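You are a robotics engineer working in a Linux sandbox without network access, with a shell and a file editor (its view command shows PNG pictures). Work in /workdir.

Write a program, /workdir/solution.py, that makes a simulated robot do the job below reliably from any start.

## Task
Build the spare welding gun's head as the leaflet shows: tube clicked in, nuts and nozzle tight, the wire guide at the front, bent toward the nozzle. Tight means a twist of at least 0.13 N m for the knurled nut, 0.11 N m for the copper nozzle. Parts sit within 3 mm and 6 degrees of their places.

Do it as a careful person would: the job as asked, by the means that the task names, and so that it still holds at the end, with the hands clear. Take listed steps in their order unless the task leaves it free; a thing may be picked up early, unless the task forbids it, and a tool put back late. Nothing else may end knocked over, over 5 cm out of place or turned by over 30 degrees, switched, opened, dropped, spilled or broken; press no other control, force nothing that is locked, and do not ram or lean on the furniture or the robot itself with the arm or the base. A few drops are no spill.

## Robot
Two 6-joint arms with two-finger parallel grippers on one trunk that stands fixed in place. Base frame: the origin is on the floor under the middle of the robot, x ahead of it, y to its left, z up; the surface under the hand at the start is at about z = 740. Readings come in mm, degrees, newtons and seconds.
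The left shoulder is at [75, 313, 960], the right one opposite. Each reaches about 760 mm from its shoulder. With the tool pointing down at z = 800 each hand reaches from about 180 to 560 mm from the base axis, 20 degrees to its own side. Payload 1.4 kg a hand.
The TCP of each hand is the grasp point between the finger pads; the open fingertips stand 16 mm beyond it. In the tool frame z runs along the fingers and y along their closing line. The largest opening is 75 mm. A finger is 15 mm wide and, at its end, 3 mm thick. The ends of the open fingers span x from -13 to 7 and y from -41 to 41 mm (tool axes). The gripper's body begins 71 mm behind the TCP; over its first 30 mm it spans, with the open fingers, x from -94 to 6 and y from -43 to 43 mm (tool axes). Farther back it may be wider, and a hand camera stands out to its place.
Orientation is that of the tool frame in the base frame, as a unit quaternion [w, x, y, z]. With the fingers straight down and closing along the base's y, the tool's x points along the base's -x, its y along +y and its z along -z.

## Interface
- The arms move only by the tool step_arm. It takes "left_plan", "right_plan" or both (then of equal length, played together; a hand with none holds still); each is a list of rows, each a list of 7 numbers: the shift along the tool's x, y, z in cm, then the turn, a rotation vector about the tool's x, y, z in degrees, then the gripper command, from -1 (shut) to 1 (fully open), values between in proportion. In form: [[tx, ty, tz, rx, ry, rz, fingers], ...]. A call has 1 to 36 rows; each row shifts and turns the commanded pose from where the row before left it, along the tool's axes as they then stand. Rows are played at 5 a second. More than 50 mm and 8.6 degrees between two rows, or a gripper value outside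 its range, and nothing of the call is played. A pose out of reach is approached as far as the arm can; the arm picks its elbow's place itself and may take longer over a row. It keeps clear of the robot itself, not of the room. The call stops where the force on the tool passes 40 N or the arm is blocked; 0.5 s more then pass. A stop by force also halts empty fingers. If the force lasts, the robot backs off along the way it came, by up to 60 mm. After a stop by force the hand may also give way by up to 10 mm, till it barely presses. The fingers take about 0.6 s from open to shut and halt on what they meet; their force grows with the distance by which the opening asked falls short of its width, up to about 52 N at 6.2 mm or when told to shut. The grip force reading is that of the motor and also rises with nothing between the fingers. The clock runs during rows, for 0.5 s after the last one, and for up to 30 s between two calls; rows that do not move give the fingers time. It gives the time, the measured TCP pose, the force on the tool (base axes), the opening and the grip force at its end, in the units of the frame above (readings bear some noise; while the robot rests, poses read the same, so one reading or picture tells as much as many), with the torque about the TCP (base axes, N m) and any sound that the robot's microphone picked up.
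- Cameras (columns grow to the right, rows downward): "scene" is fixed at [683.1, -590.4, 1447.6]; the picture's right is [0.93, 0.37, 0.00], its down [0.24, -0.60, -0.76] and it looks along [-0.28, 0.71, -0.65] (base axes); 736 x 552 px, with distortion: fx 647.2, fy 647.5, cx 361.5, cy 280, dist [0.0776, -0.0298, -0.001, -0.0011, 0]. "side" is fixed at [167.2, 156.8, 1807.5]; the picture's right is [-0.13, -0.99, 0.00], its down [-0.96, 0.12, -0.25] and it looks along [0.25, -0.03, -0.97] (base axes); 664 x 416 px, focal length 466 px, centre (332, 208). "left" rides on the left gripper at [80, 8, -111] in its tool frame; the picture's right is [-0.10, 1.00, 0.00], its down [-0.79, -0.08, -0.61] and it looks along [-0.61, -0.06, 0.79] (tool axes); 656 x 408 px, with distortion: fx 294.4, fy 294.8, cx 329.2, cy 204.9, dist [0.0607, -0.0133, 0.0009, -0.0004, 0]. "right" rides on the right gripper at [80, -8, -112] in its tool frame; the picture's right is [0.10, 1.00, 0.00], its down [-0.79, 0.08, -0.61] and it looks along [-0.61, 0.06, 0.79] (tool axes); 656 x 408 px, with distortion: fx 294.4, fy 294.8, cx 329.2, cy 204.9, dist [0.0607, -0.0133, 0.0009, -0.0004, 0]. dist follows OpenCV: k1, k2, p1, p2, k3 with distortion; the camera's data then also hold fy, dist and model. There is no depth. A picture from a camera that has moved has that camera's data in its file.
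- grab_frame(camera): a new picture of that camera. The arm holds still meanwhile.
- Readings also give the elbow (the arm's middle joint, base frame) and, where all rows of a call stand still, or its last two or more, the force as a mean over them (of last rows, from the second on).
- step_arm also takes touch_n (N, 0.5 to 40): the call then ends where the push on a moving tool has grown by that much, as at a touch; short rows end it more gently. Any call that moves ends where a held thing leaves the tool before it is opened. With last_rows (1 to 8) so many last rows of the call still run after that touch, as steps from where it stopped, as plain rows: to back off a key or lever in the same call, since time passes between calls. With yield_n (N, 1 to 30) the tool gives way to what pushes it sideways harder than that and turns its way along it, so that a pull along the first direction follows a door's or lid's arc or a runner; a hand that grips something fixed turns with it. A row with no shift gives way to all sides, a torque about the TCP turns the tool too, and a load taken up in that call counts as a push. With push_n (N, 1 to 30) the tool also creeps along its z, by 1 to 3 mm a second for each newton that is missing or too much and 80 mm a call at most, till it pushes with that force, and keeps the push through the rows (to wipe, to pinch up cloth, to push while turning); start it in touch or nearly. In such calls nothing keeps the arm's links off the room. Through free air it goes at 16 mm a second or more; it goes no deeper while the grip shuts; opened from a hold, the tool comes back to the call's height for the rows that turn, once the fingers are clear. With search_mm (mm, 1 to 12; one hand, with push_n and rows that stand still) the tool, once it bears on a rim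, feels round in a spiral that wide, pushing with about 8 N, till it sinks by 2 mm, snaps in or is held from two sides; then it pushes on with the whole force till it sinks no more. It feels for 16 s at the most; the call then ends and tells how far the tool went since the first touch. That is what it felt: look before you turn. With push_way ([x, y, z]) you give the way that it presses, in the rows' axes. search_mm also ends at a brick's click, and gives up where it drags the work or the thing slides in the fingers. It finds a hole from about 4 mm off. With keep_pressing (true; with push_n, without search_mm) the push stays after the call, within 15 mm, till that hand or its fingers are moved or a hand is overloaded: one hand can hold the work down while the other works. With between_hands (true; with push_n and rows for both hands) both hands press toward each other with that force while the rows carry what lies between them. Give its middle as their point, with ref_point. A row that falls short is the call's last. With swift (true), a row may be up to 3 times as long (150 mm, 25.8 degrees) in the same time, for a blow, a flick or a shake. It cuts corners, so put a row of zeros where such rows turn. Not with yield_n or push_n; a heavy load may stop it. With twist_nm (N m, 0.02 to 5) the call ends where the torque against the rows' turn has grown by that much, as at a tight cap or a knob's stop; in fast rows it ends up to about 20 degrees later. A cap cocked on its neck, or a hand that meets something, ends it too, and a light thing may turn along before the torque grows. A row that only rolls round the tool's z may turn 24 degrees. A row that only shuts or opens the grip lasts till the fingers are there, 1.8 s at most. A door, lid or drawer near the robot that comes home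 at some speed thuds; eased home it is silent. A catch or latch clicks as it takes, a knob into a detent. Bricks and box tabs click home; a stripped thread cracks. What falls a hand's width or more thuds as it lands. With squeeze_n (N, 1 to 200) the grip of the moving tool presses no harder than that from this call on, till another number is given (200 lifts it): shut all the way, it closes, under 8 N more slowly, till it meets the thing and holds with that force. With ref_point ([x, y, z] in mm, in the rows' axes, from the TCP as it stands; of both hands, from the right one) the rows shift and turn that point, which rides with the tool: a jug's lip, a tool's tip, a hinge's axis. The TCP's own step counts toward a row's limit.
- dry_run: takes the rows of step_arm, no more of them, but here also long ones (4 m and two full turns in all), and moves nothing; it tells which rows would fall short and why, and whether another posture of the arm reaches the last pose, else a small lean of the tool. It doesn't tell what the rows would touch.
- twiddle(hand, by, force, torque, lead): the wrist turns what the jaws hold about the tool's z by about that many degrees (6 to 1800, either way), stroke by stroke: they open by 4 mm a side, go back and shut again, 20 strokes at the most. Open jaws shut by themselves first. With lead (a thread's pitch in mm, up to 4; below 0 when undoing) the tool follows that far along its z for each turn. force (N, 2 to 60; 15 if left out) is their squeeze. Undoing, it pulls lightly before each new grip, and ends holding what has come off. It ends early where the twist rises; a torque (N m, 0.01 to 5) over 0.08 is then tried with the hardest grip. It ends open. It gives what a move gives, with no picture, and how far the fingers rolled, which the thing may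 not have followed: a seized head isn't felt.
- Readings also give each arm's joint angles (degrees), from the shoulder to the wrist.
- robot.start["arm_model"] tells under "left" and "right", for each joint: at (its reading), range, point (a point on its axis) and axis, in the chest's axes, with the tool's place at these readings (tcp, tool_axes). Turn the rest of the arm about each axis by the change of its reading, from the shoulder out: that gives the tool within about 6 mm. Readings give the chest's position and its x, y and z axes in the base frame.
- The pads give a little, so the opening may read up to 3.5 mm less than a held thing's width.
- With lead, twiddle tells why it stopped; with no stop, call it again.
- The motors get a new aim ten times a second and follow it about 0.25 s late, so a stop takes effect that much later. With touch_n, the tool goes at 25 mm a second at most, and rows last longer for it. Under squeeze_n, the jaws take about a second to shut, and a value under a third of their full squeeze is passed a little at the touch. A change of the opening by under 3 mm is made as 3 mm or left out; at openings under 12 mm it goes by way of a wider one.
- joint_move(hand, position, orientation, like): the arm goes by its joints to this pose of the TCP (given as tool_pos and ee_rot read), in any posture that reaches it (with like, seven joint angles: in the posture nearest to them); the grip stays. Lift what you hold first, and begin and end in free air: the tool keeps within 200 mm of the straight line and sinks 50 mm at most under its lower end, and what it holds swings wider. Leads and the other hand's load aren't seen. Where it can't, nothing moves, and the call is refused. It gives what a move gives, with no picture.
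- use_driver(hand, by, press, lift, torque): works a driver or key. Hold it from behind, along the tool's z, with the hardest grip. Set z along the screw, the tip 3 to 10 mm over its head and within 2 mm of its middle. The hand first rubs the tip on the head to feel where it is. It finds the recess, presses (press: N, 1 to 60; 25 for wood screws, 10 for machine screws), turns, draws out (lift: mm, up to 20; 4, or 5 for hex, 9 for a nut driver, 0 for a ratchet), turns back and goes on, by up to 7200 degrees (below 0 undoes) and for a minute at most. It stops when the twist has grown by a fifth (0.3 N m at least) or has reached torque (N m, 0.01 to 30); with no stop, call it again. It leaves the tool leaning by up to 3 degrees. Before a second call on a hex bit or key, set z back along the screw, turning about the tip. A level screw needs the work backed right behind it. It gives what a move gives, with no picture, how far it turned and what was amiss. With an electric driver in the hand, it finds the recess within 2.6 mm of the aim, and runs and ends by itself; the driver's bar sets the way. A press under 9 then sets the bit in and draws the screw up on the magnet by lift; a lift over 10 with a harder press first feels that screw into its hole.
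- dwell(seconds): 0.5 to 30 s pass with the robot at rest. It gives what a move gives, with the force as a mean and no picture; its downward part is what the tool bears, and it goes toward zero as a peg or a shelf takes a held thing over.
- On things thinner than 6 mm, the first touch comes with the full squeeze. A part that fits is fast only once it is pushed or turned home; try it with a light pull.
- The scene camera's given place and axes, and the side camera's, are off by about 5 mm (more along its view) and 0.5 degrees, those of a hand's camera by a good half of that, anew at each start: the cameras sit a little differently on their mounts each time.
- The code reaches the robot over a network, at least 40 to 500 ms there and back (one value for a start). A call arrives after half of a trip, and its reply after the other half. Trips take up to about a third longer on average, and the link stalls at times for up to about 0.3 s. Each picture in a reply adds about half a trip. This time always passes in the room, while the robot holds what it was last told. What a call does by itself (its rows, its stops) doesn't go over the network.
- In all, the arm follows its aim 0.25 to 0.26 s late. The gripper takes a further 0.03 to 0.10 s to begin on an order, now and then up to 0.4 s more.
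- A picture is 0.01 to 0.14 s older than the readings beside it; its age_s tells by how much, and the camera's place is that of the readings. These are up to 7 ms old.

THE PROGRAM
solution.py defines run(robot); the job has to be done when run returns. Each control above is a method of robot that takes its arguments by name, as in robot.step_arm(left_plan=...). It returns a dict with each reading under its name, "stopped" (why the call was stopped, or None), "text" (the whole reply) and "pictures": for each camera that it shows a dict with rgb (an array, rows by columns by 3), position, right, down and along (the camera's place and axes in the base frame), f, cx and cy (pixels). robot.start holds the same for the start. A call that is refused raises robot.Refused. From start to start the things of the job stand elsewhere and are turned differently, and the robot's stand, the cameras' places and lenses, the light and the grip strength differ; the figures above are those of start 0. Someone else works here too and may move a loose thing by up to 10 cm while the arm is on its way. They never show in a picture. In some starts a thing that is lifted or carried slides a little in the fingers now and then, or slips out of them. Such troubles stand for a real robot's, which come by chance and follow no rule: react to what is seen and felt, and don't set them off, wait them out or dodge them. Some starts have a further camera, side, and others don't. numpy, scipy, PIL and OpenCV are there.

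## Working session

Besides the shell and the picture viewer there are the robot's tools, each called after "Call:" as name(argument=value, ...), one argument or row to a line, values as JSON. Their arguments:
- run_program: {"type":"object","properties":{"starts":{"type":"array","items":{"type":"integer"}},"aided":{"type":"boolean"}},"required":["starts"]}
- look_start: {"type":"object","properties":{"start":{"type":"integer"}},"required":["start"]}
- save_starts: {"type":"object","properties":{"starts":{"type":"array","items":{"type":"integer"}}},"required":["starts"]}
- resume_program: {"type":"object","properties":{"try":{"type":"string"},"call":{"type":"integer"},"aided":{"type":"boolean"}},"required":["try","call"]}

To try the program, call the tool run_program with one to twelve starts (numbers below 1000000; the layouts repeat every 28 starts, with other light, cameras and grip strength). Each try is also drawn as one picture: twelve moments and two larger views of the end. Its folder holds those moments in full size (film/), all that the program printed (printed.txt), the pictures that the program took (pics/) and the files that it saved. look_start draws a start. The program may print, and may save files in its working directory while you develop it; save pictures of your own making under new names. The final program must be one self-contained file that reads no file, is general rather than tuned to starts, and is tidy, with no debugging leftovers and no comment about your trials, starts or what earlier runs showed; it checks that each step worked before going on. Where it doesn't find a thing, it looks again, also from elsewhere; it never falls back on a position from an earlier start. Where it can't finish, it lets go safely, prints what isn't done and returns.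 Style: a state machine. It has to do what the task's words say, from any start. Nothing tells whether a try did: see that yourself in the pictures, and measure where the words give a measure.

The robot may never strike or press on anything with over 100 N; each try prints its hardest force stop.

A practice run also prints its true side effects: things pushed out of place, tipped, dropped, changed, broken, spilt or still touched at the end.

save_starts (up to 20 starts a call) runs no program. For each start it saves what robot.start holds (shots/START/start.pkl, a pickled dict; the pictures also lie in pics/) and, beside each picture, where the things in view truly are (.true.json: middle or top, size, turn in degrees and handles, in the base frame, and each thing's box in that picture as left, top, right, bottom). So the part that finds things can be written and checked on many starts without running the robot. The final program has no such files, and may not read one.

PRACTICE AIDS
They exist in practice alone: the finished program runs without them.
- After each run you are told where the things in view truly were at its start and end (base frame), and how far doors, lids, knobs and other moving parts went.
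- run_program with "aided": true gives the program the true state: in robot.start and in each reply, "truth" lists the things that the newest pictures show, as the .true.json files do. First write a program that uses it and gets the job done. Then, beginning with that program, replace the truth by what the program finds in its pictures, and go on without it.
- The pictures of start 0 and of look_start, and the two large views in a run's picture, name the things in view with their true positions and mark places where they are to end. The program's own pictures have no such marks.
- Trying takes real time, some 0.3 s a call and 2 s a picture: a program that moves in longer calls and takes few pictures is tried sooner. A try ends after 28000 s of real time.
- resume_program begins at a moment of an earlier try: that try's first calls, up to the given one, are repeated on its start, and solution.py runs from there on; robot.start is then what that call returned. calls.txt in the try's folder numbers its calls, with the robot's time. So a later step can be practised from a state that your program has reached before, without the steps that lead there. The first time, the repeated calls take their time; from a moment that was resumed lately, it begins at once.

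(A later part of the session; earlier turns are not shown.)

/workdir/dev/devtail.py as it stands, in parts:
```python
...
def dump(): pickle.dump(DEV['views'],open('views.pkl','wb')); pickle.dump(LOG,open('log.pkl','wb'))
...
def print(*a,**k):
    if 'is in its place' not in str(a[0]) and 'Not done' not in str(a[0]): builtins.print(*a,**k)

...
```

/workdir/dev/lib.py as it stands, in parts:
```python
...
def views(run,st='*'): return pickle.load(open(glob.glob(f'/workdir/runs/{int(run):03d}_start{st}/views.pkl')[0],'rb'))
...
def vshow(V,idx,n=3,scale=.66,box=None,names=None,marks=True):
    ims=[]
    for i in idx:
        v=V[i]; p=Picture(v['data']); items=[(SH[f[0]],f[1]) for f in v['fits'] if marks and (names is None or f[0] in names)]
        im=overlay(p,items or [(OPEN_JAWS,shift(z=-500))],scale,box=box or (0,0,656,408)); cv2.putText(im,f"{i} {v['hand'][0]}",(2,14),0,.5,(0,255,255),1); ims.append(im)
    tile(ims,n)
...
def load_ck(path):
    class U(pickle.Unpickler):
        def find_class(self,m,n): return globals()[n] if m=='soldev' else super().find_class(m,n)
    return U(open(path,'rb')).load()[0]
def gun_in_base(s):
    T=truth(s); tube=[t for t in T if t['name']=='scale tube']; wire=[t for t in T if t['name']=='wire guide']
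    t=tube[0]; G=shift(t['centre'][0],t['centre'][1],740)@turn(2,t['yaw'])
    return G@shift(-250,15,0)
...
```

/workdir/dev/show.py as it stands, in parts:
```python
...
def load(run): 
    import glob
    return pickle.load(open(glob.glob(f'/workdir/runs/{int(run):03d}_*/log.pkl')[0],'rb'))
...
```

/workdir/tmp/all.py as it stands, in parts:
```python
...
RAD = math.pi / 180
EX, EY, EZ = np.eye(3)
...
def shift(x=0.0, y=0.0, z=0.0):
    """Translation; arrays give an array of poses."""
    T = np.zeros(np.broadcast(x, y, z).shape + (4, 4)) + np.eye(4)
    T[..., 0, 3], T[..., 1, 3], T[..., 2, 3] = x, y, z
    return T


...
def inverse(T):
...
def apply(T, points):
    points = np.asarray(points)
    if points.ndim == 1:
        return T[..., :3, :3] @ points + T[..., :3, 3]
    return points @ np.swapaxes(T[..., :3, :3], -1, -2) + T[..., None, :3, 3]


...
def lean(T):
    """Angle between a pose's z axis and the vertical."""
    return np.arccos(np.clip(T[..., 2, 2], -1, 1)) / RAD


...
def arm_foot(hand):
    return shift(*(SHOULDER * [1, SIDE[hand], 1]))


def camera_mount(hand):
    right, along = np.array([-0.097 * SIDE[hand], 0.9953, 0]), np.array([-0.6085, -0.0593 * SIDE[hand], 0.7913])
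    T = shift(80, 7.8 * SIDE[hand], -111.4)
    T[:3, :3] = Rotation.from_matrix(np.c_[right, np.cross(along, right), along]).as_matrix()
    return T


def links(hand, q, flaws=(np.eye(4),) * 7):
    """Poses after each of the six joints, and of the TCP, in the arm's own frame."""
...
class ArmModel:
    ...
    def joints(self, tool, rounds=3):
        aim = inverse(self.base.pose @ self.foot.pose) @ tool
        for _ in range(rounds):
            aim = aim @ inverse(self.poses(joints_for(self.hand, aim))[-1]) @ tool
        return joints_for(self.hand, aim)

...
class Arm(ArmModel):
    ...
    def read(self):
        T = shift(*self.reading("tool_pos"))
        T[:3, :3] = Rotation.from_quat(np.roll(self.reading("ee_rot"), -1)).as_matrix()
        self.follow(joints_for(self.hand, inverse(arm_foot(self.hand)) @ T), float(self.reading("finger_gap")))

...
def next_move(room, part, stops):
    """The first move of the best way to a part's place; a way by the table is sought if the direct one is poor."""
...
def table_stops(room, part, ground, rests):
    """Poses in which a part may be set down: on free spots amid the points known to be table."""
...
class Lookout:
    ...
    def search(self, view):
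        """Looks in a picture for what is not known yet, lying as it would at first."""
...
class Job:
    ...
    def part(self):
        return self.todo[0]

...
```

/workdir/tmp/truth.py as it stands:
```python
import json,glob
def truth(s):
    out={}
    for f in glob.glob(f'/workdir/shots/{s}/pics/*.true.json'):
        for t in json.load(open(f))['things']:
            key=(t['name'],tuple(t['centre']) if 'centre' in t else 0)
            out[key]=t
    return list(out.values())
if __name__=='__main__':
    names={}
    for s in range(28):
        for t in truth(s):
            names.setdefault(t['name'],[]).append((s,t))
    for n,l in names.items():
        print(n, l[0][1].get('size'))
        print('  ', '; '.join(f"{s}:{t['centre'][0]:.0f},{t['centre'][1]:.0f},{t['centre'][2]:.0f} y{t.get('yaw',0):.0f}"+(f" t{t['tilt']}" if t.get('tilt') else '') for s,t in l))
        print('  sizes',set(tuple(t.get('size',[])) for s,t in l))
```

```bash
cd /workdir/dev; python - <<'E'
exec(open('lib.py').read())
V=views(47,29)
for i in range(24,40):
    print(i,V[i]['hand'],V[i]['call'],[(f[0][:4],f[2],round(f[3],2),round(f[4],2),f[6],np.round(f[7],1).tolist()) for f in V[i]['fits']])
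vshow(V,[28,29,30,31,32,33],n=2,scale=1.2)
E
```

```text
24 right 79 [('coll', np.True_, np.float64(0.87), np.float64(0.86), 120, [0.4, 0.4, 0.1, 0.2, -0.0, -0.1]), ('gun', np.True_, np.float64(0.87), np.float64(0.92), 97, [0.1, -0.1, 0.1, 0.0, 0.0, -0.0]), ('focu', np.True_, np.float64(0.82), np.float64(0.66), 103, [-0.1, 0.9, -0.2, -2.0, -0.0, -0.1])]
25 right 90 [('gun', np.True_, np.float64(0.87), np.float64(0.89), 149, [-0.9, -0.4, 0.3, 0.3, -0.1, 0.1]), ('coll', np.True_, np.float64(0.88), np.float64(0.87), 42, [-0.1, -0.5, 0.4, -0.2, -0.1, -0.0]), ('focu', np.True_, np.float64(0.87), np.float64(0.68), 123, [-0.0, -0.5, -0.1, 0.4, 0.3, -0.1]), ('focu', np.True_, np.float64(0.87), np.float64(0.68), 123, [-0.1, -0.5, -0.1, 0.5, 0.3, -0.0]), ('focu', np.False_, np.float64(0.48), np.float64(0.2), 96, [0.1, 4.0, 9.1, -1.2, -0.4, -1.7]), ('focu', np.False_, np.float64(0.46), np.float64(0.2), 98, [-0.3, 2.1, 9.6, -1.7, -0.4, -2.1]), ('focu', np.False_, np.float64(0.46), np.float64(0.0), 108, [-1.2, -0.8, 22.7, 0.5, -1.0, -2.9]), ('focu', np.False_, np.float64(0.46), np.float64(0.0), 108, [-1.2, -0.6, 22.6, 0.5, -1.1, -2.9]), ('focu', np.False_, np.float64(0.46), np.float64(0.0), 102, [0.1, 0.6, 26.9, -2.1, -0.0, -2.2]), ('focu', np.False_, np.float64(0.45), np.float64(0.0), 103, [0.4, -2.1, 29.8, -0.2, 2.7, -0.8]), ('focu', np.False_, np.float64(0.62), np.float64(0.0), 39, [-1.4, -0.4, 39.8, 0.0, 0.7, -0.3]), ('focu', np.False_, np.float64(0.61), np.float64(0.0), 42, [-1.4, -0.4, 40.0, 0.4, 0.8, -0.2]), ('focu', np.False_, np.float64(0.6), np.float64(0.0), 42, [-1.4, -0.3, 40.2, 1.1, 0.9, -0.1]), ('focu', np.False_, np.float64(0.42), np.float64(0.0), 27, [0.5, 0.2, 47.5, 0.3, 1.6, -0.0]), ('focu', np.False_, np.float64(0.58), np.float64(0.0), 36, [3.4, 0.9, 54.3, -0.3, 0.2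, 0.7]), ('focu', np.True_, np.float64(0.87), np.float64(0.68), 123, [-0.0, -0.5, -0.1, 0.4, 0.3, -0.1])]
26 left 93 [('seal', np.True_, np.float64(0.76), np.float64(0.98), 106, [0.9, 1.3, 0.1, 0.1, -0.3, 0.0]), ('cove', np.True_, np.float64(0.82), np.float64(0.65), 67, [-1.1, 0.5, -0.8, -0.3, 0.3, 0.3])]
27 left 96 [('seal', np.True_, np.float64(0.76), np.float64(0.96), 94, [1.2, 1.1, 0.2, 0.0, -0.3, -0.7])]
28 left 103 [('focu', np.False_, np.float64(0.4), np.float64(0.14), 88, [-3.2, 0.3, -2.2, 0.3, 0.1, -2.8]), ('gun', np.False_, np.float64(0.5), np.float64(0.0), 43, [-0.1, -7.3, -0.2, -0.8, 0.0, -0.2]), ('focu', np.False_, np.float64(0.48), np.float64(0.07), 101, [9.5, 2.4, 2.1, 0.3, -0.4, 0.4]), ('gun', np.False_, np.float64(0.56), np.float64(0.13), 54, [-8.5, -17.8, 3.6, -4.1, 0.9, -3.6]), ('seal', np.True_, np.float64(0.83), np.float64(1.0), 32, [-1.7, 0.0, -0.2, 0.2, 0.1, -0.0])]
29 left 105 [('focu', np.True_, np.float64(0.78), np.float64(0.65), 113, [2.7, 6.1, 4.4, 0.5, -0.4, 0.2]), ('gun', np.True_, np.float64(0.84), np.float64(0.25), 37, [-0.3, 0.4, 0.0, -0.2, 0.1, -0.0]), ('seal', np.True_, np.float64(0.69), np.float64(1.0), 32, [0.1, -0.4, -0.6, 0.3, 0.3, 0.1])]
30 left 107 [('focu', np.True_, np.float64(0.81), np.float64(0.76), 85, [2.0, 4.2, -1.0, -0.8, 0.0, -0.2]), ('gun', np.True_, np.float64(0.88), np.float64(0.17), 43, [0.2, -0.4, -0.0, -0.6, 0.0, -0.2]), ('seal', np.True_, np.float64(0.84), np.float64(1.0), 32, [-0.4, -0.4, -0.7, 0.4, 0.4, 0.1])]
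31 left 109 [('focu', np.False_, np.float64(0.33), np.float64(0.47), 103, [-0.4, -0.7, 2.1, -0.2, -0.1, -0.3]), ('gun', np.False_, np.float64(0.53), np.float64(0.0), 38, [-0.9, 2.0, 0.3, 0.1, 0.0, 0.0]), ('coll', np.False_, np.float64(0.41), np.float64(0.0), 40, [-1.1, 2.5, 1.8, 0.2, 0.1, -0.3]), ('focu', np.False_, np.float64(0.58), np.float64(0.53), 109, [2.6, 5.3, 4.0, 3.9, 0.2, 2.2]), ('gun', np.False_, np.float64(0.63), np.float64(0.78), 44, [5.2, 5.5, 5.3, 2.3, -0.7, -2.9]), ('coll', np.False_, np.float64(0.54), np.float64(0.27), 51, [-0.3, 4.7, 9.3, -1.2, -0.3, 3.6]), ('seal', np.True_, np.float64(0.75), np.float64(1.0), 32, [-0.4, -0.3, -0.6, 0.3, 0.3, 0.1])]
32 left 111 [('focu', np.True_, np.float64(0.6), np.float64(0.46), 102, [-0.1, 0.1, 7.6, 5.1, -0.5, 1.9]), ('gun', np.False_, np.float64(0.53), np.float64(0.4), 43, [-0.9, 1.3, -0.0, 1.4, 0.3, -0.4]), ('coll', np.False_, np.float64(0.48), np.float64(0.0), 23, [2.2, -0.6, -0.4, -0.1, -0.2, 0.4]), ('seal', np.True_, np.float64(0.84), np.float64(1.0), 32, [-3.8, -0.8, -0.2, 0.1, 0.1, -0.2])]
33 left 114 [('focu', np.True_, np.float64(0.85), np.float64(0.73), 107, [0.7, 1.6, 0.6, -0.7, -0.3, -0.3]), ('gun', np.False_, np.float64(0.75), np.float64(0.0), 36, [0.6, -0.3, -0.2, -0.3, 0.1, -0.4]), ('coll', np.True_, np.float64(0.83), np.float64(0.98), 31, [0.1, 0.4, -0.0, -0.3, 0.4, 0.2]), ('seal', np.True_, np.float64(0.75), np.float64(1.0), 32, [2.6, 0.5, -0.1, 0.5, 0.1, 0.1])]
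34 left 116 [('focu', np.False_, np.float64(0.41), np.float64(0.58), 100, [1.2, 0.1, 2.2, -0.1, -0.1, -0.2]), ('gun', np.False_, np.float64(0.55), np.float64(0.45), 37, [-0.3, -0.2, 0.1, 0.2, -0.0, 0.1]), ('coll', np.True_, np.float64(0.67), np.float64(0.87), 34, [0.5, -0.9, 2.5, 0.0, 0.3, 0.2]), ('focu', np.True_, np.float64(0.76), np.float64(0.68), 106, [1.3, 6.5, -0.3, -0.4, -0.1, 0.0]), ('gun', np.True_, np.float64(0.85), np.float64(0.15), 37, [-0.1, -0.9, 0.0, -0.5, 0.0, -0.0]), ('seal', np.True_, np.float64(0.72), np.float64(1.0), 32, [-0.8, -0.1, 0.4, 0.2, -0.1, -0.1])]
35 left 118 [('focu', np.False_, np.float64(0.46), np.float64(0.62), 92, [1.8, 3.5, 0.4, 0.4, 0.4, 0.5]), ('gun', np.False_, np.float64(0.5), np.float64(0.17), 43, [0.2, -0.4, -0.0, -0.2, -0.0, 0.4]), ('focu', np.False_, np.float64(0.61), np.float64(0.67), 103, [1.1, 3.1, 7.4, 3.4, 0.5, 0.0]), ('gun', np.False_, np.float64(0.58), np.float64(1.0), 55, [-5.1, 7.2, 0.2, 2.7, 0.3, 1.0]), ('seal', np.True_, np.float64(0.71), np.float64(1.0), 32, [-1.8, 1.5, 0.5, 0.1, -0.0, -0.1])]
36 left 120 [('seal', np.True_, np.float64(0.62), np.float64(0.99), 21, [-0.1, -0.0, 1.2, 0.0, 0.0, -0.0])]
37 left 128 [('gun', np.True_, np.float64(0.8), np.float64(0.47), 149, [-1.7, -0.5, -0.4, 0.0, -0.2, 0.2]), ('coll', np.True_, np.float64(0.84), np.float64(0.99), 26, [-0.4, 0.1, 0.1, 0.2, -0.1, 0.0]), ('focu', np.True_, np.float64(0.85), np.float64(0.93), 26, [-0.2, 0.5, 0.2, 0.1, 0.0, -0.1]), ('seal', False, np.float64(0.79), np.float64(0.5), 14, [0.0, 0.1, 0.0, -0.1, 0.0, -0.0]), ('seal', False, np.float64(0.76), np.float64(0.4), 14, [0.5, 0.2, 0.9, 0.6, -1.1, 0.1]), ('seal', False, 0.0, np.float64(0.39), 0, [0.8, -1.1, 8.1, 0.2, 0.2, -0.0]), ('seal', False, np.float64(0.5), np.float64(0.32), 13, [-0.4, -0.0, 11.0, 0.5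, -0.7, 0.9]), ('seal', np.False_, np.float64(0.4), np.float64(0.54), 16, [0.2, -2.2, 16.2, 1.0, -0.1, 0.1]), ('seal', False, 0.0, np.float64(0.34), 0, [0.2, 0.1, 21.1, 0.2, 0.4, 0.1]), ('seal', False, 0.0, np.float64(0.01), 0, [0.0, 0.0, 27.0, 0.0, 0.0, 0.0]), ('seal', False, 0.0, 0.0, 0, [0.0, 0.0, 31.5, 0.0, 0.0, 0.0]), ('seal', False, 0.0, 0.0, 0, [0.0, 0.0, 36.0, 0.0, 0.0, 0.0]), ('seal', False, 0.0, 0.0, 0, [0.0, 0.0, 40.5, 0.0, 0.0, 0.0]), ('seal', False, np.float64(0.79), np.float64(0.5), 14, [0.0, 0.1, 0.0, -0.1, 0.0, -0.0])]
38 left 130 [('gun', np.True_, np.float64(0.8), np.float64(0.78), 102, [1.3, -1.3, 0.8, -0.1, -0.1, 0.2]), ('coll', np.True_, np.float64(0.85), np.float64(0.83), 70, [-0.3, 0.1, 0.2, -0.4, -0.2, -0.1]), ('focu', np.True_, np.float64(0.87), np.float64(0.76), 48, [0.9, 0.6, -0.9, 0.0, -0.0, 0.5]), ('seal', np.False_, np.float64(0.45), np.float64(0.5), 134, [-0.7, -0.3, -0.4, 0.1, 2.6, -0.5]), ('seal', np.False_, np.float64(0.44), np.float64(0.52), 138, [-1.3, -2.5, 1.5, -1.0, 0.4, 1.2]), ('seal', np.False_, np.float64(0.31), np.float64(0.61), 135, [-1.7, 0.9, 8.0, 2.0, 0.9, 1.1]), ('seal', np.False_, np.float64(0.33), np.float64(0.63), 135, [-1.3, -0.0, 12.9, 0.6, 2.3, -0.5]), ('seal', np.False_, np.float64(0.35), np.float64(0.59), 126, [-0.9, 1.6, 19.9, -2.1, 0.3, -1.5]), ('seal', np.False_, np.float64(0.38), np.float64(0.55), 121, [-0.1, 2.4, 22.7, 1.9, 3.2, -0.8]), ('seal', np.False_, np.float64(0.41), np.float64(0.5), 129, [-0.6, 0.4, 29.5, -0.5, 0.6, -0.9]), ('seal', np.False_, np.float64(0.41), np.float64(0.5), 125, [-0.7, 0.3, 29.7, -0.2, 0.6, -0.9]), ('seal', np.False_, np.float64(0.39), np.float64(0.47), 130, [0.4, 0.8, 31.6, 0.8, 3.2, -2.3]), ('seal', np.False_, np.float64(0.36), np.float64(0.45), 143, [-0.6, -0.2, 37.6, 1.0, -0.7,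 -0.8]), ('seal', np.False_, np.float64(0.45), np.float64(0.5), 134, [-0.7, -0.3, -0.4, 0.1, 2.6, -0.5])]
39 left 132 [('gun', np.True_, np.float64(0.87), np.float64(0.9), 72, [0.2, -0.8, -0.0, 0.1, 0.0, 0.1]), ('focu', np.True_, np.float64(0.86), np.float64(0.92), 42, [0.4, 0.5, -0.1, 0.4, 0.1, 0.1]), ('coll', np.True_, np.float64(0.89), np.float64(0.92), 42, [0.2, -0.7, 0.1, -0.2, -0.1, 0.1]), ('seal', np.False_, np.float64(0.48), np.float64(0.35), 103, [0.3, -0.7, 0.5, 2.8, -1.0, -1.9]), ('seal', np.False_, np.float64(0.48), np.float64(0.36), 105, [0.0, 0.0, 0.2, 3.0, -0.0, -0.2]), ('seal', np.False_, np.float64(0.43), np.float64(0.42), 123, [0.1, -1.8, 6.1, -0.4, 1.2, -0.2]), ('seal', np.False_, np.float64(0.31), np.float64(0.39), 99, [0.9, 1.9, 13.1, -0.2, -1.1, -0.9]), ('seal', np.False_, np.float64(0.33), np.float64(0.39), 99, [-0.6, -0.5, 13.5, -3.2, 1.4, 1.0]), ('seal', np.False_, np.float64(0.41), np.float64(0.35), 107, [-2.8, -0.9, 25.3, 0.3, 2.2, -0.1]), ('seal', np.False_, np.float64(0.42), np.float64(0.35), 97, [1.2, 0.0, 28.6, -1.4, -1.3, -0.1]), ('seal', np.False_, np.float64(0.42), np.float64(0.35), 101, [-0.3, -0.5, 30.6, -1.7, -1.1, -0.3]), ('seal', np.False_, np.float64(0.48), np.float64(0.31), 106, [-1.0, 0.3, 33.2, -2.3, 0.9, 1.3]), ('seal', np.False_, np.float64(0.45), np.float64(0.28), 106, [-0.8, 0.1, 42.3, 1.5, -1.2, 1.1]), ('seal', np.False_, np.float64(0.48), np.float64(0.35), 103, [0.3, -0.7, 0.5, 2.8, -1.0, -1.9])]
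```

View /workdir/tmp/a.png

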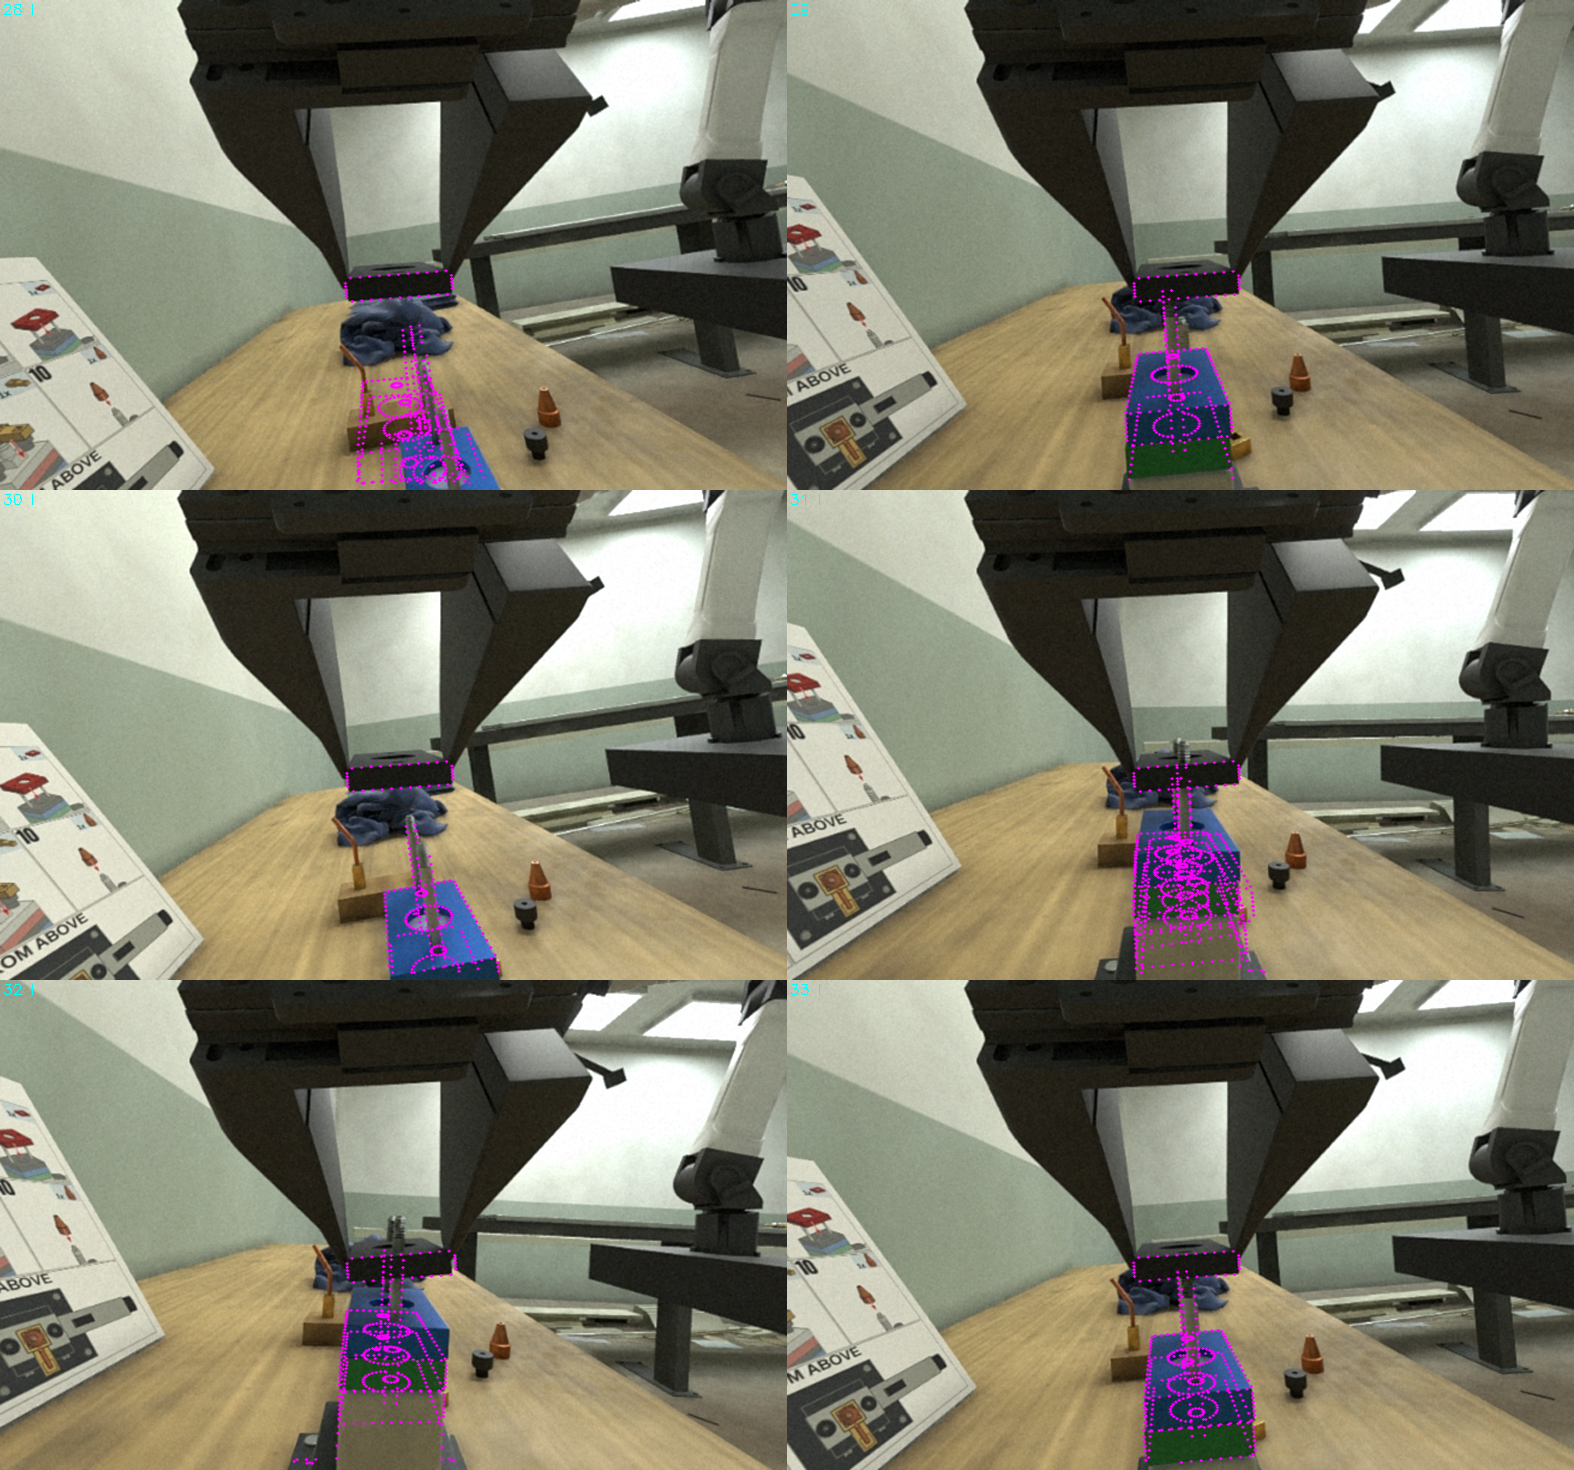

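```bash
cd /workdir/dev; python - <<'E'
exec(open('lib.py').read())
L=pickle.load(open('/workdir/runs/047_start29/log.pkl','rb'))
import re
for l in L:
    if 96<=l['call']<=126 and l['name']!='grab_frame':
        m=re.search(r'left_joint angles: (\[.*?\])',l['text'])
        print(l['call'],l['name'][:4],np.round(l['q'][0],1),'cmd',np.round(l['cmd'][0],1),m and m[1])
print(L[101]['text'])
E
cat /workdir/src/a_geometry.py | sed -n '75,162p'
```

```text
97 step [  1.5  42.5 113.8 -10.  127.4  31.2] cmd [  2.4  41.  115.1  -9.6 127.7  31.9] [1.5, 42.5, 0.0, 113.9, -10.1, 127.3, 31.2]
98 step [  1.1  43.4 113.7 -11.9 126.7  30.1] cmd [  1.4  42.8 113.9 -11.  127.   30.7] [1.1, 43.4, 0.0, 113.7, -11.9, 126.6, 30.1]
99 step [  0.7  44.1 113.1 -12.1 126.4  29.6] cmd [  1.   43.7 113.4 -12.  126.4  29.9] [0.7, 44.0, 0.0, 113.2, -12.3, 126.4, 29.5]
100 step [  0.6  44.2 112.7 -12.  126.3  29.8] cmd [  0.7  44.4 112.6 -11.6 126.3  29.8] [0.6, 44.2, 0.0, 112.7, -11.9, 126.4, 29.8]
101 step [  0.5  41.1 113.   -8.5 126.3  29.7] cmd [  0.7  44.4 112.6 -11.6 126.3  29.8] [0.6, 41.1, 0.0, 112.8, -8.2, 126.4, 29.8]
102 step [ 15.8  64.   26.8  74.   39.5 -70.9] cmd [  0.7  40.6 112.6  -7.9 126.3  29.8] [15.8, 63.7, 0.0, 27.3, 73.7, 39.6, -70.9]
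104 step [ 16.   61.2  36.6  66.6  39.1 -70.7] cmd [ 16.   64.3  27.   73.6  39.2 -71. ] [16.0, 61.2, 0.0, 36.7, 66.5, 39.1, -70.6]
106 step [ 15.9  64.2  26.5  69.8  38.9 -70.7] cmd [ 16.2  62.6  34.6  67.7  39.  -70.8] [15.9, 64.4, 0.0, 26.1, 70.0, 39.0, -70.7]
108 step [ 16.1  73.2  13.8  78.2  38.7 -71.1] cmd [ 16.1  66.4  26.4  71.6  38.8 -70.6] [16.1, 71.3, 0.0, 17.7, 76.1, 38.7, -71.0]
110 step [ 15.9  73.5  13.8  80.   38.1 -71.5] cmd [ 16.1  74.3  14.   79.7  38.8 -70.5] [15.9, 72.3, 0.0, 16.2, 78.7, 38.1, -71.4]
112 step [ 16.3  58.5  42.5  61.6  39.9 -68.2] cmd [ 16.   69.   23.7  74.9  39.1 -70.3] [16.3, 58.5, 0.0, 42.3, 61.7, 40.0, -68.3]
113 step [ 16.2  63.6  32.5  67.   39.2 -69.3] cmd [ 16.7  57.6  43.9  60.6  40.3 -67.6] [16.2, 63.5, 0.0, 32.6, 67.0, 39.3, -69.3]
115 step [ 16.2  67.1  24.9  72.1  39.4 -69.4] cmd [ 16.4  64.2  33.1  68.4  39.6 -69.2] [16.2, 67.6, 0.0, 24.0, 72.7, 39.4, -69.5]
117 step [ 16.3  70.8  13.8  77.1  39.1 -69.9] cmd [ 16.3  67.8  25.1  73.5  39.6 -69.8] [16.3, 70.6, 0.0, 14.0, 76.8, 39.1, -69.7]
119 step [ 15.1  67.5  13.8  74.   33.7 -69.4] cmd [ 16.5  73.2  14.1  78.8  39.4 -69.8] [15.1, 68.5, 0.0, 11.9, 74.9, 33.7, -69.3]
121 step [ 16.2  63.6  43.5  55.3  35.8 -69.5] cmd [ 16.6  74.4  14.1  79.1  39.5 -69.5] [16.3, 63.4, 0.0, 43.7, 55.1, 35.8, -69.6]
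122 step [ 16.1  63.3  44.4  54.2  35.2 -69.6] cmd [ 16.5  66.5  45.5  55.7  39.6 -69.9] [16.1, 63.3, 0.0, 44.5, 54.0, 35.1, -69.5]
123 step [ 15.   57.2  60.7  37.1  30.  -69.1] cmd [ 16.4  66.7  46.5  54.5  39.6 -69.9] [15.0, 57.2, 0.0, 60.9, 36.9, 29.9, -69.0]
124 step [ 15.3  62.   51.1  45.   30.  -68.5] cmd [ 15.5  60.5  63.2  41.4  37.7 -70.4] [15.3, 62.0, 0.0, 50.9, 45.1, 29.9, -68.5]
125 step [ 15.3  62.1  50.9  45.   29.8 -68.5] cmd [ 16.4  68.   54.   45.9  39.6 -70.1] [15.3, 62.1, 0.0, 50.8, 45.1, 29.8, -68.4]
126 step [ 15.3  62.2  50.7  45.1  29.8 -68.5] cmd [ 16.5  68.1  54.1  45.7  39.6 -70.1] [15.3, 62.1, 0.0, 50.8, 44.9, 29.7, -68.4]
t: 166.7
left_tool_pos: [556.5, 53.7, 924.6]
left_ee_rot: [0.302, 0.657, 0.613, -0.319]
left_wrist_force: [5.0, -1.4, 0.8]
left_moment: [0.07, 0.07, 0.01]
left_finger_gap: 39.3
left_finger_force: 28.5
left_joint angles: [15.8, 63.7, 0.0, 27.3, 73.7, 39.6, -70.9]
left_elbow: [307.0, 230.2, 1077.0]
right_tool_pos: [322.8, -395.7, 1051.1]
right_ee_rot: [0.23, 0.17, 0.958, -0.041]
right_wrist_force: [1.0, 0.0, 0.7]
right_moment: [0.0, -0.03, -0.02]
right_finger_gap: 75.0
right_finger_force: 0.1
right_joint angles: [-20.0, -11.6, 0.0, 100.1, 64.6, 90.1, 0.1]
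right_elbow: [29.0, -289.0, 1219.1]
left joints allow a turn about the tool's z of: [40.0, 0.0]
chest position: [0.0, -0.0, 959.9]
chest axes: [[1.0, 0.0, 0.0], [0.0, 1.0, 0.0], [0.0, 0.0, 1.0]]


def adjoint(T):
    """Carries a small twist from the frame T into its parent's."""
    A = np.zeros((6, 6))
    A[:3, :3] = A[3:, 3:] = T[:3, :3]
    A[:3, 3:] = np.cross(T[:3, 3], T[:3, :3].T).T * RAD
    return A


def blend(A, B, share):
    return A @ twist(untwist(inverse(A) @ B) * share)


def norm(v):
    return np.linalg.norm(v, axis=-1)


def within(points, corners, margin):
    """Which points lie in the box around the corners."""
    return ((points > corners.min(0) - margin) & (points < corners.max(0) + margin)).all(-1)


def lean(T):
    """Angle between a pose's z axis and the vertical."""
    return np.arccos(np.clip(T[..., 2, 2], -1, 1)) / RAD


def azimuth_of(v):
    return math.degrees(math.atan2(v[1], v[0]))


def heading(T):
    return math.degrees(math.atan2(T[1, 0] - T[0, 1], T[0, 0] + T[1, 1]))


def tool_axes(azimuth, tilt):
    """Fingers pointing down and, by tilt, toward azimuth; the camera trails behind them."""
    return turn(2, azimuth) @ turn(1, 180 - np.asarray(tilt, float))


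def arm_foot(hand):
    return shift(*(SHOULDER * [1, SIDE[hand], 1]))


def camera_mount(hand):
    right, along = np.array([-0.097 * SIDE[hand], 0.9953, 0]), np.array([-0.6085, -0.0593 * SIDE[hand], 0.7913])
    T = shift(80, 7.8 * SIDE[hand], -111.4)
    T[:3, :3] = Rotation.from_matrix(np.c_[right, np.cross(along, right), along]).as_matrix()
    return T


def links(hand, q, flaws=(np.eye(4),) * 7):
    """Poses after each of the six joints, and of the TCP, in the arm's own frame."""
    s = SIDE[hand]
    steps = (turn(2, -s * q[..., 0]), shift(x=20) @ turn(1, q[..., 1]), shift(z=UPPER_ARM) @ turn(1, q[..., 2]),
             shift(*FOREARM) @ turn(1, q[..., 3]), shift(z=WRIST_LINK) @ turn(0, s * (90 - q[..., 4])),
             turn(2, -s * q[..., 5]), shift(*WRIST_TO_TCP))
    poses = [np.eye(4)]
    for step, flaw in zip(steps, flaws):
        poses.append(poses[-1] @ step @ flaw)
    return poses[1:]


def joints_for(hand, T):
    """Joint angles for TCP poses in the arm's own frame; out of reach the elbow comes out straight."""
    s = SIDE[hand]
    W = apply(T, -WRIST_TO_TCP)
    swing = np.arctan2(W[..., 1], W[..., 0]) / RAD
    R = turn(2, -swing) @ T
    yaw = np.arccos(np.clip(-s * R[..., 1, 2], -1, 1)) / RAD
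    pitch = np.arctan2(R[..., 0, 2], R[..., 2, 2]) / RAD % 360
    U = inverse(turn(1, pitch) @ turn(0, -s * (yaw - 90))) @ R
    roll = -s * np.arctan2(U[..., 1, 0], U[..., 0, 0]) / RAD
    out = np.hypot(W[..., 0], W[..., 1]) - 20 - WRIST_LINK * np.sin(pitch * RAD)
    up = W[..., 2] - WRIST_LINK * np.cos(pitch * RAD)
    a, b = UPPER_ARM, norm(FOREARM)
    bend = np.arccos(np.clip((out ** 2 + up ** 2 - a * a - b * b) / (2 * a * b), -1, 1))
    shoulder = (np.arctan2(out, up) - np.arctan2(b * np.sin(bend), a + b * np.cos(bend))) / RAD
    elbow = (bend - math.atan2(FOREARM[0], FOREARM[2])) / RAD
    return np.stack([-s * swing, shoulder, elbow, pitch - shoulder - elbow, yaw, roll], -1)


def joint_room(q):
    """Degrees left to the nearest joint limit; the elbow's count for less, as it straightens quickly."""
    room = np.minimum(q - JOINT_RANGE[:, 0], JOINT_RANGE[:, 1] - q)
    return (room * [1, 1, 0.5, 1, 1, 1] - [0, 0, 5, 0, 0, 0]).min(-1)
```

```bash
cd /workdir/dev; cat > el.py <<'E'
exec(open('/workdir/dev/lib.py').read())
import re
for run in sys.argv[1:]:
  for d in sorted(glob.glob(f'/workdir/runs/{int(run):03d}_start*')):
    L=pickle.load(open(d+'/log.pkl','rb')); T=open(d+'/trace.txt').read()
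    st=[(int(m[1]),m[2],m[3]) for m in re.finditer(r'\[(\d+)\] t=\d+ ([A-Z_]+) ?(\w*)',T)]+[(len(L),'','')]
    out=[]
    for (a,s,n),(b,_,_) in zip(st,st[1:]):
        if s in('TAKE','FIT','SET_DOWN','SCREW') and b>a:
            q=np.array([l['q'] for l in L[a:b]]); e=q[:,:,2].min()
            if e<55: out.append(f"{s[:3]}:{n[:3]}:{e:.0f}({b-a})")
    print(d[-11:],*out)
E
python el.py 46 47
```

```text
046_start28 FIT:foc:48(16) FIT:sea:53(18) FIT:cov:54(21) FIT:fro:49(15) FIT:knu:55(19) FIT:sca:41(19) FIT:cop:52(14) FIT:wir:47(21)
046_start31 TAK:col:50(11) FIT:col:49(18) FIT:foc:50(15) FIT:sea:50(11) FIT:cov:50(16) FIT:fro:49(11) FIT:knu:45(28) FIT:knu:52(13) FIT:gui:54(16)
046_start33 FIT:col:35(26) TAK:foc:43(11) TAK:sea:40(9) FIT:cov:44(24) FIT:fro:31(21)
046_start37 FIT:col:31(19) FIT:foc:42(19) TAK:sea:51(12) FIT:sea:53(15) TAK:cov:52(9) TAK:fro:49(11) FIT:fro:53(15) SCR:knu:54(80) FIT:knu:51(14) FIT:gui:39(16)
046_start38 FIT:col:45(19) FIT:foc:47(27) TAK:sea:53(13) FIT:sea:44(21) TAK:cov:47(13) FIT:fro:47(12)
046_start39 FIT:col:21(74) FIT:foc:39(19) FIT:sea:50(16) FIT:cov:49(16) FIT:fro:49(16) FIT:knu:36(14) FIT:knu:47(10) SCR:knu:51(83) FIT:sca:42(21) FIT:gui:51(19) FIT:cop:36(14) SCR:cop:54(60) FIT:wir:46(42)
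046_start41 TAK:col:50(13) FIT:col:44(19) FIT:foc:36(17) TAK:sea:36(11) FIT:sea:39(13) FIT:cov:38(16) FIT:knu:40(23) FIT:gui:49(19)
046_start43 TAK:cov:50(13) TAK:fro:48(9) FIT:knu:49(12) FIT:knu:42(25) TAK:sca:44(9) FIT:wir:45(22)
047_start29 FIT:col:30(19) TAK:foc:44(11) FIT:sea:14(26)
047_start30 TAK:col:41(10) FIT:col:51(16) FIT:sea:52(15) TAK:cov:50(13) FIT:cov:52(14) FIT:fro:53(11) FIT:knu:55(12) FIT:knu:41(17) FIT:sca:32(16) FIT:gui:34(57) SCR:cop:47(56) FIT:wir:41(21)
047_start32 TAK:fro:47(9) TAK:cop:53(13) TAK:wir:44(12)
047_start34 FIT:col:37(19) FIT:foc:42(19) FIT:sea:40(15) FIT:cov:38(15) TAK:fro:54(9) FIT:fro:52(20) SCR:knu:54(79) FIT:cop:53(10) SCR:cop:50(60)
047_start35 TAK:col:51(10) FIT:col:48(20) FIT:foc:46(20) FIT:sea:42(13) FIT:cov:44(14) FIT:fro:42(20) FIT:knu:42(14) TAK:gui:46(9) SCR:cop:48(56)
047_start36 TAK:sea:50(11) FIT:cov:40(14) FIT:knu:43(21) SCR:knu:52(77) FIT:sca:29(18) TAK:gui:49(11) FIT:gui:39(15) FIT:wir:40(19)
047_start40 FIT:col:48(29) FIT:foc:43(19) TAK:sea:43(9) FIT:cov:45(16) FIT:fro:43(19) FIT:knu:41(15) FIT:sca:51(18) FIT:gui:48(22) SCR:cop:50(57)
047_start42 FIT:col:48(16) TAK:foc:36(9) TAK:sea:42(9) FIT:sea:48(16) TAK:cov:48(10) FIT:fro:39(19) SCR:knu:54(75)
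047_start44 FIT:col:48(25) FIT:foc:41(19) FIT:sea:40(22) FIT:cov:42(15) FIT:fro:40(15) FIT:knu:50(15) FIT:sca:54(19) FIT:gui:50(19) FIT:cop:48(12)
047_start45 FIT:col:55(17) TAK:foc:40(9) FIT:sea:46(13) FIT:cov:47(16) FIT:fro:47(11) FIT:knu:48(12) FIT:cop:31(13)
047_start46 TAK:col:50(13) FIT:foc:49(15) FIT:sea:43(17) FIT:cov:43(16) FIT:fro:42(11) FIT:knu:50(12) FIT:sca:50(18) TAK:gui:39(9)
047_start47 FIT:col:47(18) FIT:foc:48(18) FIT:sea:39(17) FIT:cov:48(17) FIT:fro:40(14) FIT:knu:50(10) FIT:cop:52(12) SCR:cop:49(55)
```

```bash
cd /workdir/dev; cat > pl.py <<'E'
exec(open('/workdir/dev/lib.py').read())
job=load_ck(sys.argv[1]); room=job.room; part=job.part
_cw=cheapest_way; last=[]
def cheapest_way(p,pl):
    r=_cw(p,pl)
    if all(x.tested for m in r[1] for x in m[:2]):
        print(len(pl),'cost %.1f'%r[0],[(a.arm.hand,round(a.costs[:,k].min(),1),round(b.costs[:,k].min(),1),round(p.grasps.costs[k],1),p.grasps.widths[k],round(180-lean(a.tools[a.costs[:,k].argmin(),k])),round(180-lean(b.tools[b.costs[:,k].argmin(),k])),a.arm.joints(b.tools[b.costs[:,k].argmin(),k]).round()) for a,b,k in r[1]])
    return r
m=next_move(room,part,table_stops(room,part,job.lookout.ground,part.rests[:3]))
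E
python pl.py /workdir/runs/047_start29/ck_2.pkl; sed -n '/NEXT_PART copper/,/ SCREW copper/p' ../runs/047_start40/trace.txt | cut -c1-250 | head -50
```

```text
2 cost 58.1 [('left', np.float64(6.6), np.float64(31.4), np.float64(11.1), np.int64(40), 52, 52, array([ 16.,  62.,  46.,  57.,  39., -71.]))]
56 cost 58.1 [('left', np.float64(6.6), np.float64(31.4), np.float64(11.1), np.int64(40), 52, 52, array([ 16.,  62.,  46.,  57.,  39., -71.]))]
[477] t=1106 NEXT_PART copper nozzle
[477] t=1106 PLAN copper nozzle
  right width 22 open 40 tilt 32->32 tcp [-9.8 -2.6 19.5] FIT at [306.1 -99.2 0.2] lean 0
[477] t=1106 APPROACH copper nozzle
[479] TROUBLE the copper nozzle is not where it was v99 copp FAIL q0.33 c0.69 n91; wire q0.71 c0.85 n94
[479] t=1114 RECOVER copper nozzle
[482] t=1119 PLAN copper nozzle
[482] t=1119 FIND copper nozzle
[486] t=1127 PLAN copper nozzle
  right width 22 open 40 tilt 32->32 tcp [-9.8 -2.6 19.5] FIT at [306.2 -100.1 -0.0] lean 0
[486] t=1127 APPROACH copper nozzle
   v102 copp FAIL q0.28 c0.72 n89; wire q0.84 c0.77 n30
[488] t=1134 TAKE copper nozzle
  [491] glance tool-in-goal [1.4 0.7 -20.5 -0.1 -0.0 0.2] goal moved [0.0 0.0 0.0] v103 copp FAIL q0.32 c0.69 n90
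   [497] stopped: stopped in row 1 (right hand): the force on the tool passed its limit at 40 N (the readings are from after the stop) (c=m)
[497] TROUBLE the copper nozzle is not between the fingers v103 copp FAIL q0.32 c0.69 n90
[497] t=1144 RECOVER copper nozzle
[500] t=1148 PLAN copper nozzle
[500] t=1148 FIND copper nozzle
[502] t=1152 PLAN copper nozzle
  right width 22 open 40 tilt 18->90 tcp [0.0 7.0 5.0] FIT at [357.8 -101.9 14.9] lean 108
[502] t=1152 APPROACH copper nozzle
   v105 copp q0.85 c0.98 n110; wire q0.79 c0.91 n59
[504] t=1159 TAKE copper nozzle
  [507] glance tool-in-goal [-2.2 -0.1 -21.5 0.2 -0.0 -0.4] goal moved [0.1 0.2 -0.0] v106 copp q0.86 c0.99 n108
[513] t=1169 FIT copper nozzle
  [517] hover  off [-3.4 -2.7 3.5] rot [-0.4 -0.3 0.2] lead [-0.9 1.3 3.6] F [-0.9 0.2 0.5] v108 copp q0.85 c0.74 n60 
  [519] hover  off [-1.5 -1.3 4.8] rot [-0.1 -0.0 0.2] lead [0.1 2.3 2.6] F [0.2 0.1 0.4] v109 copp q0.85 c0.76 n62 
  [521] hover  off [-0.1 -0.3 1.7] rot [-0.2 -0.2 0.3] lead [-0.1 2.1 4.8] F [-0.8 0.1 0.6] v110 copp q0.84 c0.76 n58 
  [522] land   off [-0.1 -0.0 -3.9] rot [-0.1 -0.2 0.3] lead [-0.0 2.0 3.4] F [-1.0 -0.7 0.1] 
  [523] turned off [-2.1 0.2 3.3] rot [2.3 2.6 -10.5] lead [1.9 2.0 -13.5] F [-8.0 -5.7 2.3] 
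  [524] eased  off [0.3 0.5 4.5] rot [-0.1 0.0 -11.5] lead [-0.7 1.5 9.0] F [2.9 2.7 -3.4] 
[525] t=1193 CHECK copper nozzle
  inspect [0.4 -0.2 3.9 -0.3 -0.2 0.0] v111 q0.83 c0.65 
== checkpoint 9s call 526 t=1193.0 real=2228
[526] t=1193 SCREW copper nozzle
```

```bash
cd /workdir/dev; sed -n 1,30p ../src/a_geometry.py
```

```text
"""Builds the welding gun's head as its leaflet shows.

Everything is planned in the gun's frame: origin on the table under the head, x toward the grip,
y toward the back, z up (mm, degrees). The hand cameras are matched to edge models of the gun and
of the parts; each match also refines a model of the arms' errors. A state machine (class Job)
takes the parts one by one through finding, picking, fitting, fastening and checking.
"""
import contextlib
import math

import cv2
import numpy as np
from scipy.spatial import ConvexHull, cKDTree
from scipy.spatial.transform import Rotation

# ---------------------------------------------------------------------------------------------
# Poses and arm kinematics
# ---------------------------------------------------------------------------------------------

RAD = math.pi / 180
EX, EY, EZ = np.eye(3)
HANDS = ("left", "right")
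SIDE = {"left": 1, "right": -1}
JOINT_RANGE = np.array([[-148, 173], [-88, 118], [14, 175], [-88, 88], [20, 160], [-118, 118]], float)
SHOULDER = np.array([60.0, 300.0, 960.0])
UPPER_ARM, FOREARM, WRIST_LINK = 264.0, np.array([-60.0, 0.0, 245.0]), 74.0
WRIST_TO_TCP = np.array([44.0, 0.0, 166.3])
FULL_GAP = 75.0
```

```bash
cd /workdir/dev; sed -n '/^def plot/,$p' show.py; cat > bl.py <<'E'
exec(open('/workdir/dev/lib.py').read())
out={}
for run in (46,47):
  for d in sorted(glob.glob(f'/workdir/runs/{run:03d}_start*')):
    st=int(d.split('start')[1]); V=pickle.load(open(d+'/views.pkl','rb'))
    try: G=gun_in_base(st%28)
    except Exception as e: print(st,e); continue
    rows=[]
    for i,v in enumerate(V):
        f=[f for f in v['fits'] if f[0]=='gun' and f[2] and f[6]>60 and f[3]>.72]
        if not f: continue
        cam=G@inverse(f[0][1]); h=v['hand']; r=v['readings']
        T=shift(*r[h+'_tool_pos']); T[:3,:3]=Rotation.from_quat(np.roll(r[h+'_ee_rot'],-1)).as_matrix()
        c0=T@camera_mount(h); q=np.delete(r[h+'_joint angles'],2)
        e=Rotation.from_matrix(cam[:3,:3]@c0[:3,:3].T).as_rotvec()/RAD
        P=[arm_foot(h)@p for p in links(h,q)]
        ax=P[3][:3,1]; com=apply(T,(40-10,0,-110))
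        rows.append([i,h=='left',*q,e@ax,e@P[4][:3,0],e@P[5][:3,2],np.cross(com-P[3][:3,3],-EZ)@ax,np.cross(com-P[4][:3,3],-EZ)@P[4][:3,0],np.cross(com-P[5][:3,3],-EZ)@P[5][:3,2],*(cam-c0)[:3,3]])
    out[st]=np.array(rows)
pickle.dump(out,open('/workdir/tmp/bl.pkl','wb'))
E
time python bl.py; python - <<'E'
exec(open('/workdir/dev/lib.py').read())
O=pickle.load(open('/workdir/tmp/bl.pkl','rb'))
print(O[29].round(1)[O[29][:,1]>0])
E
```

```text
def plot(x,y,c=None,title='',W=300,H=220,line=False):
    im=np.full((H,W,3),255,np.uint8); x=np.asarray(x,float); y=np.asarray(y,float)
    x0,x1,y0,y1=x.min(),x.max()+1e-6,y.min(),y.max()+1e-6
    P=np.c_[30+(x-x0)/(x1-x0)*(W-40),H-18-(y-y0)/(y1-y0)*(H-40)].astype(int)
    if line: cv2.polylines(im,[P.astype(np.int32)],False,(160,160,160),1)
    for i,p in enumerate(P): cv2.circle(im,tuple(int(v) for v in p),2 if line else 3,(0,0,0) if c is None else {1:(220,0,0),-1:(0,0,255),0:(0,160,0)}[int(c[i])],-1)
    for t,p in ((title,(60,12)),(f'{y1:.2f}',(0,22)),(f'{y0:.2f}',(0,H-18)),(f'{x0:.1f}',(25,H-3)),(f'{x1:.1f}',(W-40,H-3))): cv2.putText(im,t,p,0,.38,(0,0,0),1)
    cv2.rectangle(im,(0,0),(W-1,H-1),(0,0,0)); return im
[[  6.    1.   30.3  21.8  62.6  74.6  90.1   1.   -4.8  -1.3  -6.7 -22.4  -0.9   0.3 -14.4 -16.3  -6.6]
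 [  7.    1.   17.5  31.4  78.5  48.7  64.6 -45.3  -1.9  -1.4  -4.7   5.5  22.    1.5 -19.6  -7.1  -0.1]
 [  8.    1.   30.4  19.1 126.6 -16.8  90.2  -5.1  -4.3  -1.   -6.4  55.    4.3  -5.3 -12.1 -12.7   2.3]
 [  9.    1.   43.2  34.4  73.6  50.9 115.6  36.7  -7.5  -1.5  -8.6  -3.4 -14.7  -7.9  -6.2 -19.2  -7.5]
 [ 10.    1.   -6.7  -4.1 104.4  73.2  89.9  -4.9  -5.1  -0.9  -6.7 -58.5   6.3  -0.6  -7.9  -9.9  -9.1]
 [ 11.    1.    7.1  26.5  73.3  64.7  89.8  -5.4  -5.   -0.9  -6.9 -36.    6.5  -1.6 -10.5 -11.   -7.2]
 [ 37.    1.   12.8  66.6  51.5  55.7  37.4 -76.7   0.7  -1.4  -3.1   0.9  -1.3   5.7 -19.2   1.4   1.9]
 [ 38.    1.   30.   21.3 106.8   6.1  89.7  -5.7  -4.8  -1.1  -6.3  42.2   5.1  -5.2 -12.7 -13.6  -1.7]
 [ 39.    1.   41.5  41.1  73.8  33.3 126.4  33.6  -8.7  -1.4  -9.3  23.2   0.3  -9.5  -4.2 -17.2  -4.6]
 [ 41.    1.   29.9  45.3  60.1  58.2  89.1  -5.4  -4.5  -1.4  -6.7 -33.9   6.1  -0.9 -15.5 -12.9  -7.3]
 [ 42.    1.   36.3  59.5  33.4  76.5 102.6  33.9  -7.   -1.3  -8.1 -34.8 -27.2  -5.6  -8.6 -16.5  -8.6]
 [ 43.    1.   23.6  53.2  47.3  68.3  76.4 -45.   -3.3  -1.3  -5.6 -24.   37.2   1.9 -22.7  -6.6  -5.5]
 [ 44.    1.   27.1  40.6  61.2  67.1  89.2  -5.6  -4.7  -1.3  -6.9 -46.9   6.2  -0.4 -16.4 -13.4  -9.3]
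 [ 46.    1.   21.1  33.7  79.5  36.1  89.8  -5.1  -4.6  -1.4  -6.8   3.    5.8  -3.3 -11.6 -14.   -3.7]
 [ 47.    1.   38.6  22.8  86.   69.9  89.4  -5.5  -4.7  -1.6  -6.9 -71.    6.7   0.6 -19.4 -14.7 -11.6]
 [ 61.    1.   38.4  22.1  87.   69.8  89.1  -5.2  -4.7  -1.6  -6.9 -71.1   6.    1.  -19.3 -13.7 -11.1]
 [ 62.    1.   27.8  40.   62.1  67.1  89.5  -5.4  -4.7  -1.3  -6.7 -48.    6.1  -0.6 -17.6 -15.3  -9.1]
 [ 63.    1.   21.4  35.1  78.   36.7  90.1  -5.2  -4.8  -1.1  -6.6   2.    5.9  -3.5 -12.3 -15.3  -4.2]
 [ 65.    1.    8.7  26.9  82.9  60.1  90.   -4.9  -5.   -1.   -6.8 -49.6   6.5  -1.1 -11.7 -12.7  -8.1]]
real	0m3.330s
user	0m1.507s
sys	0m1.532s
```

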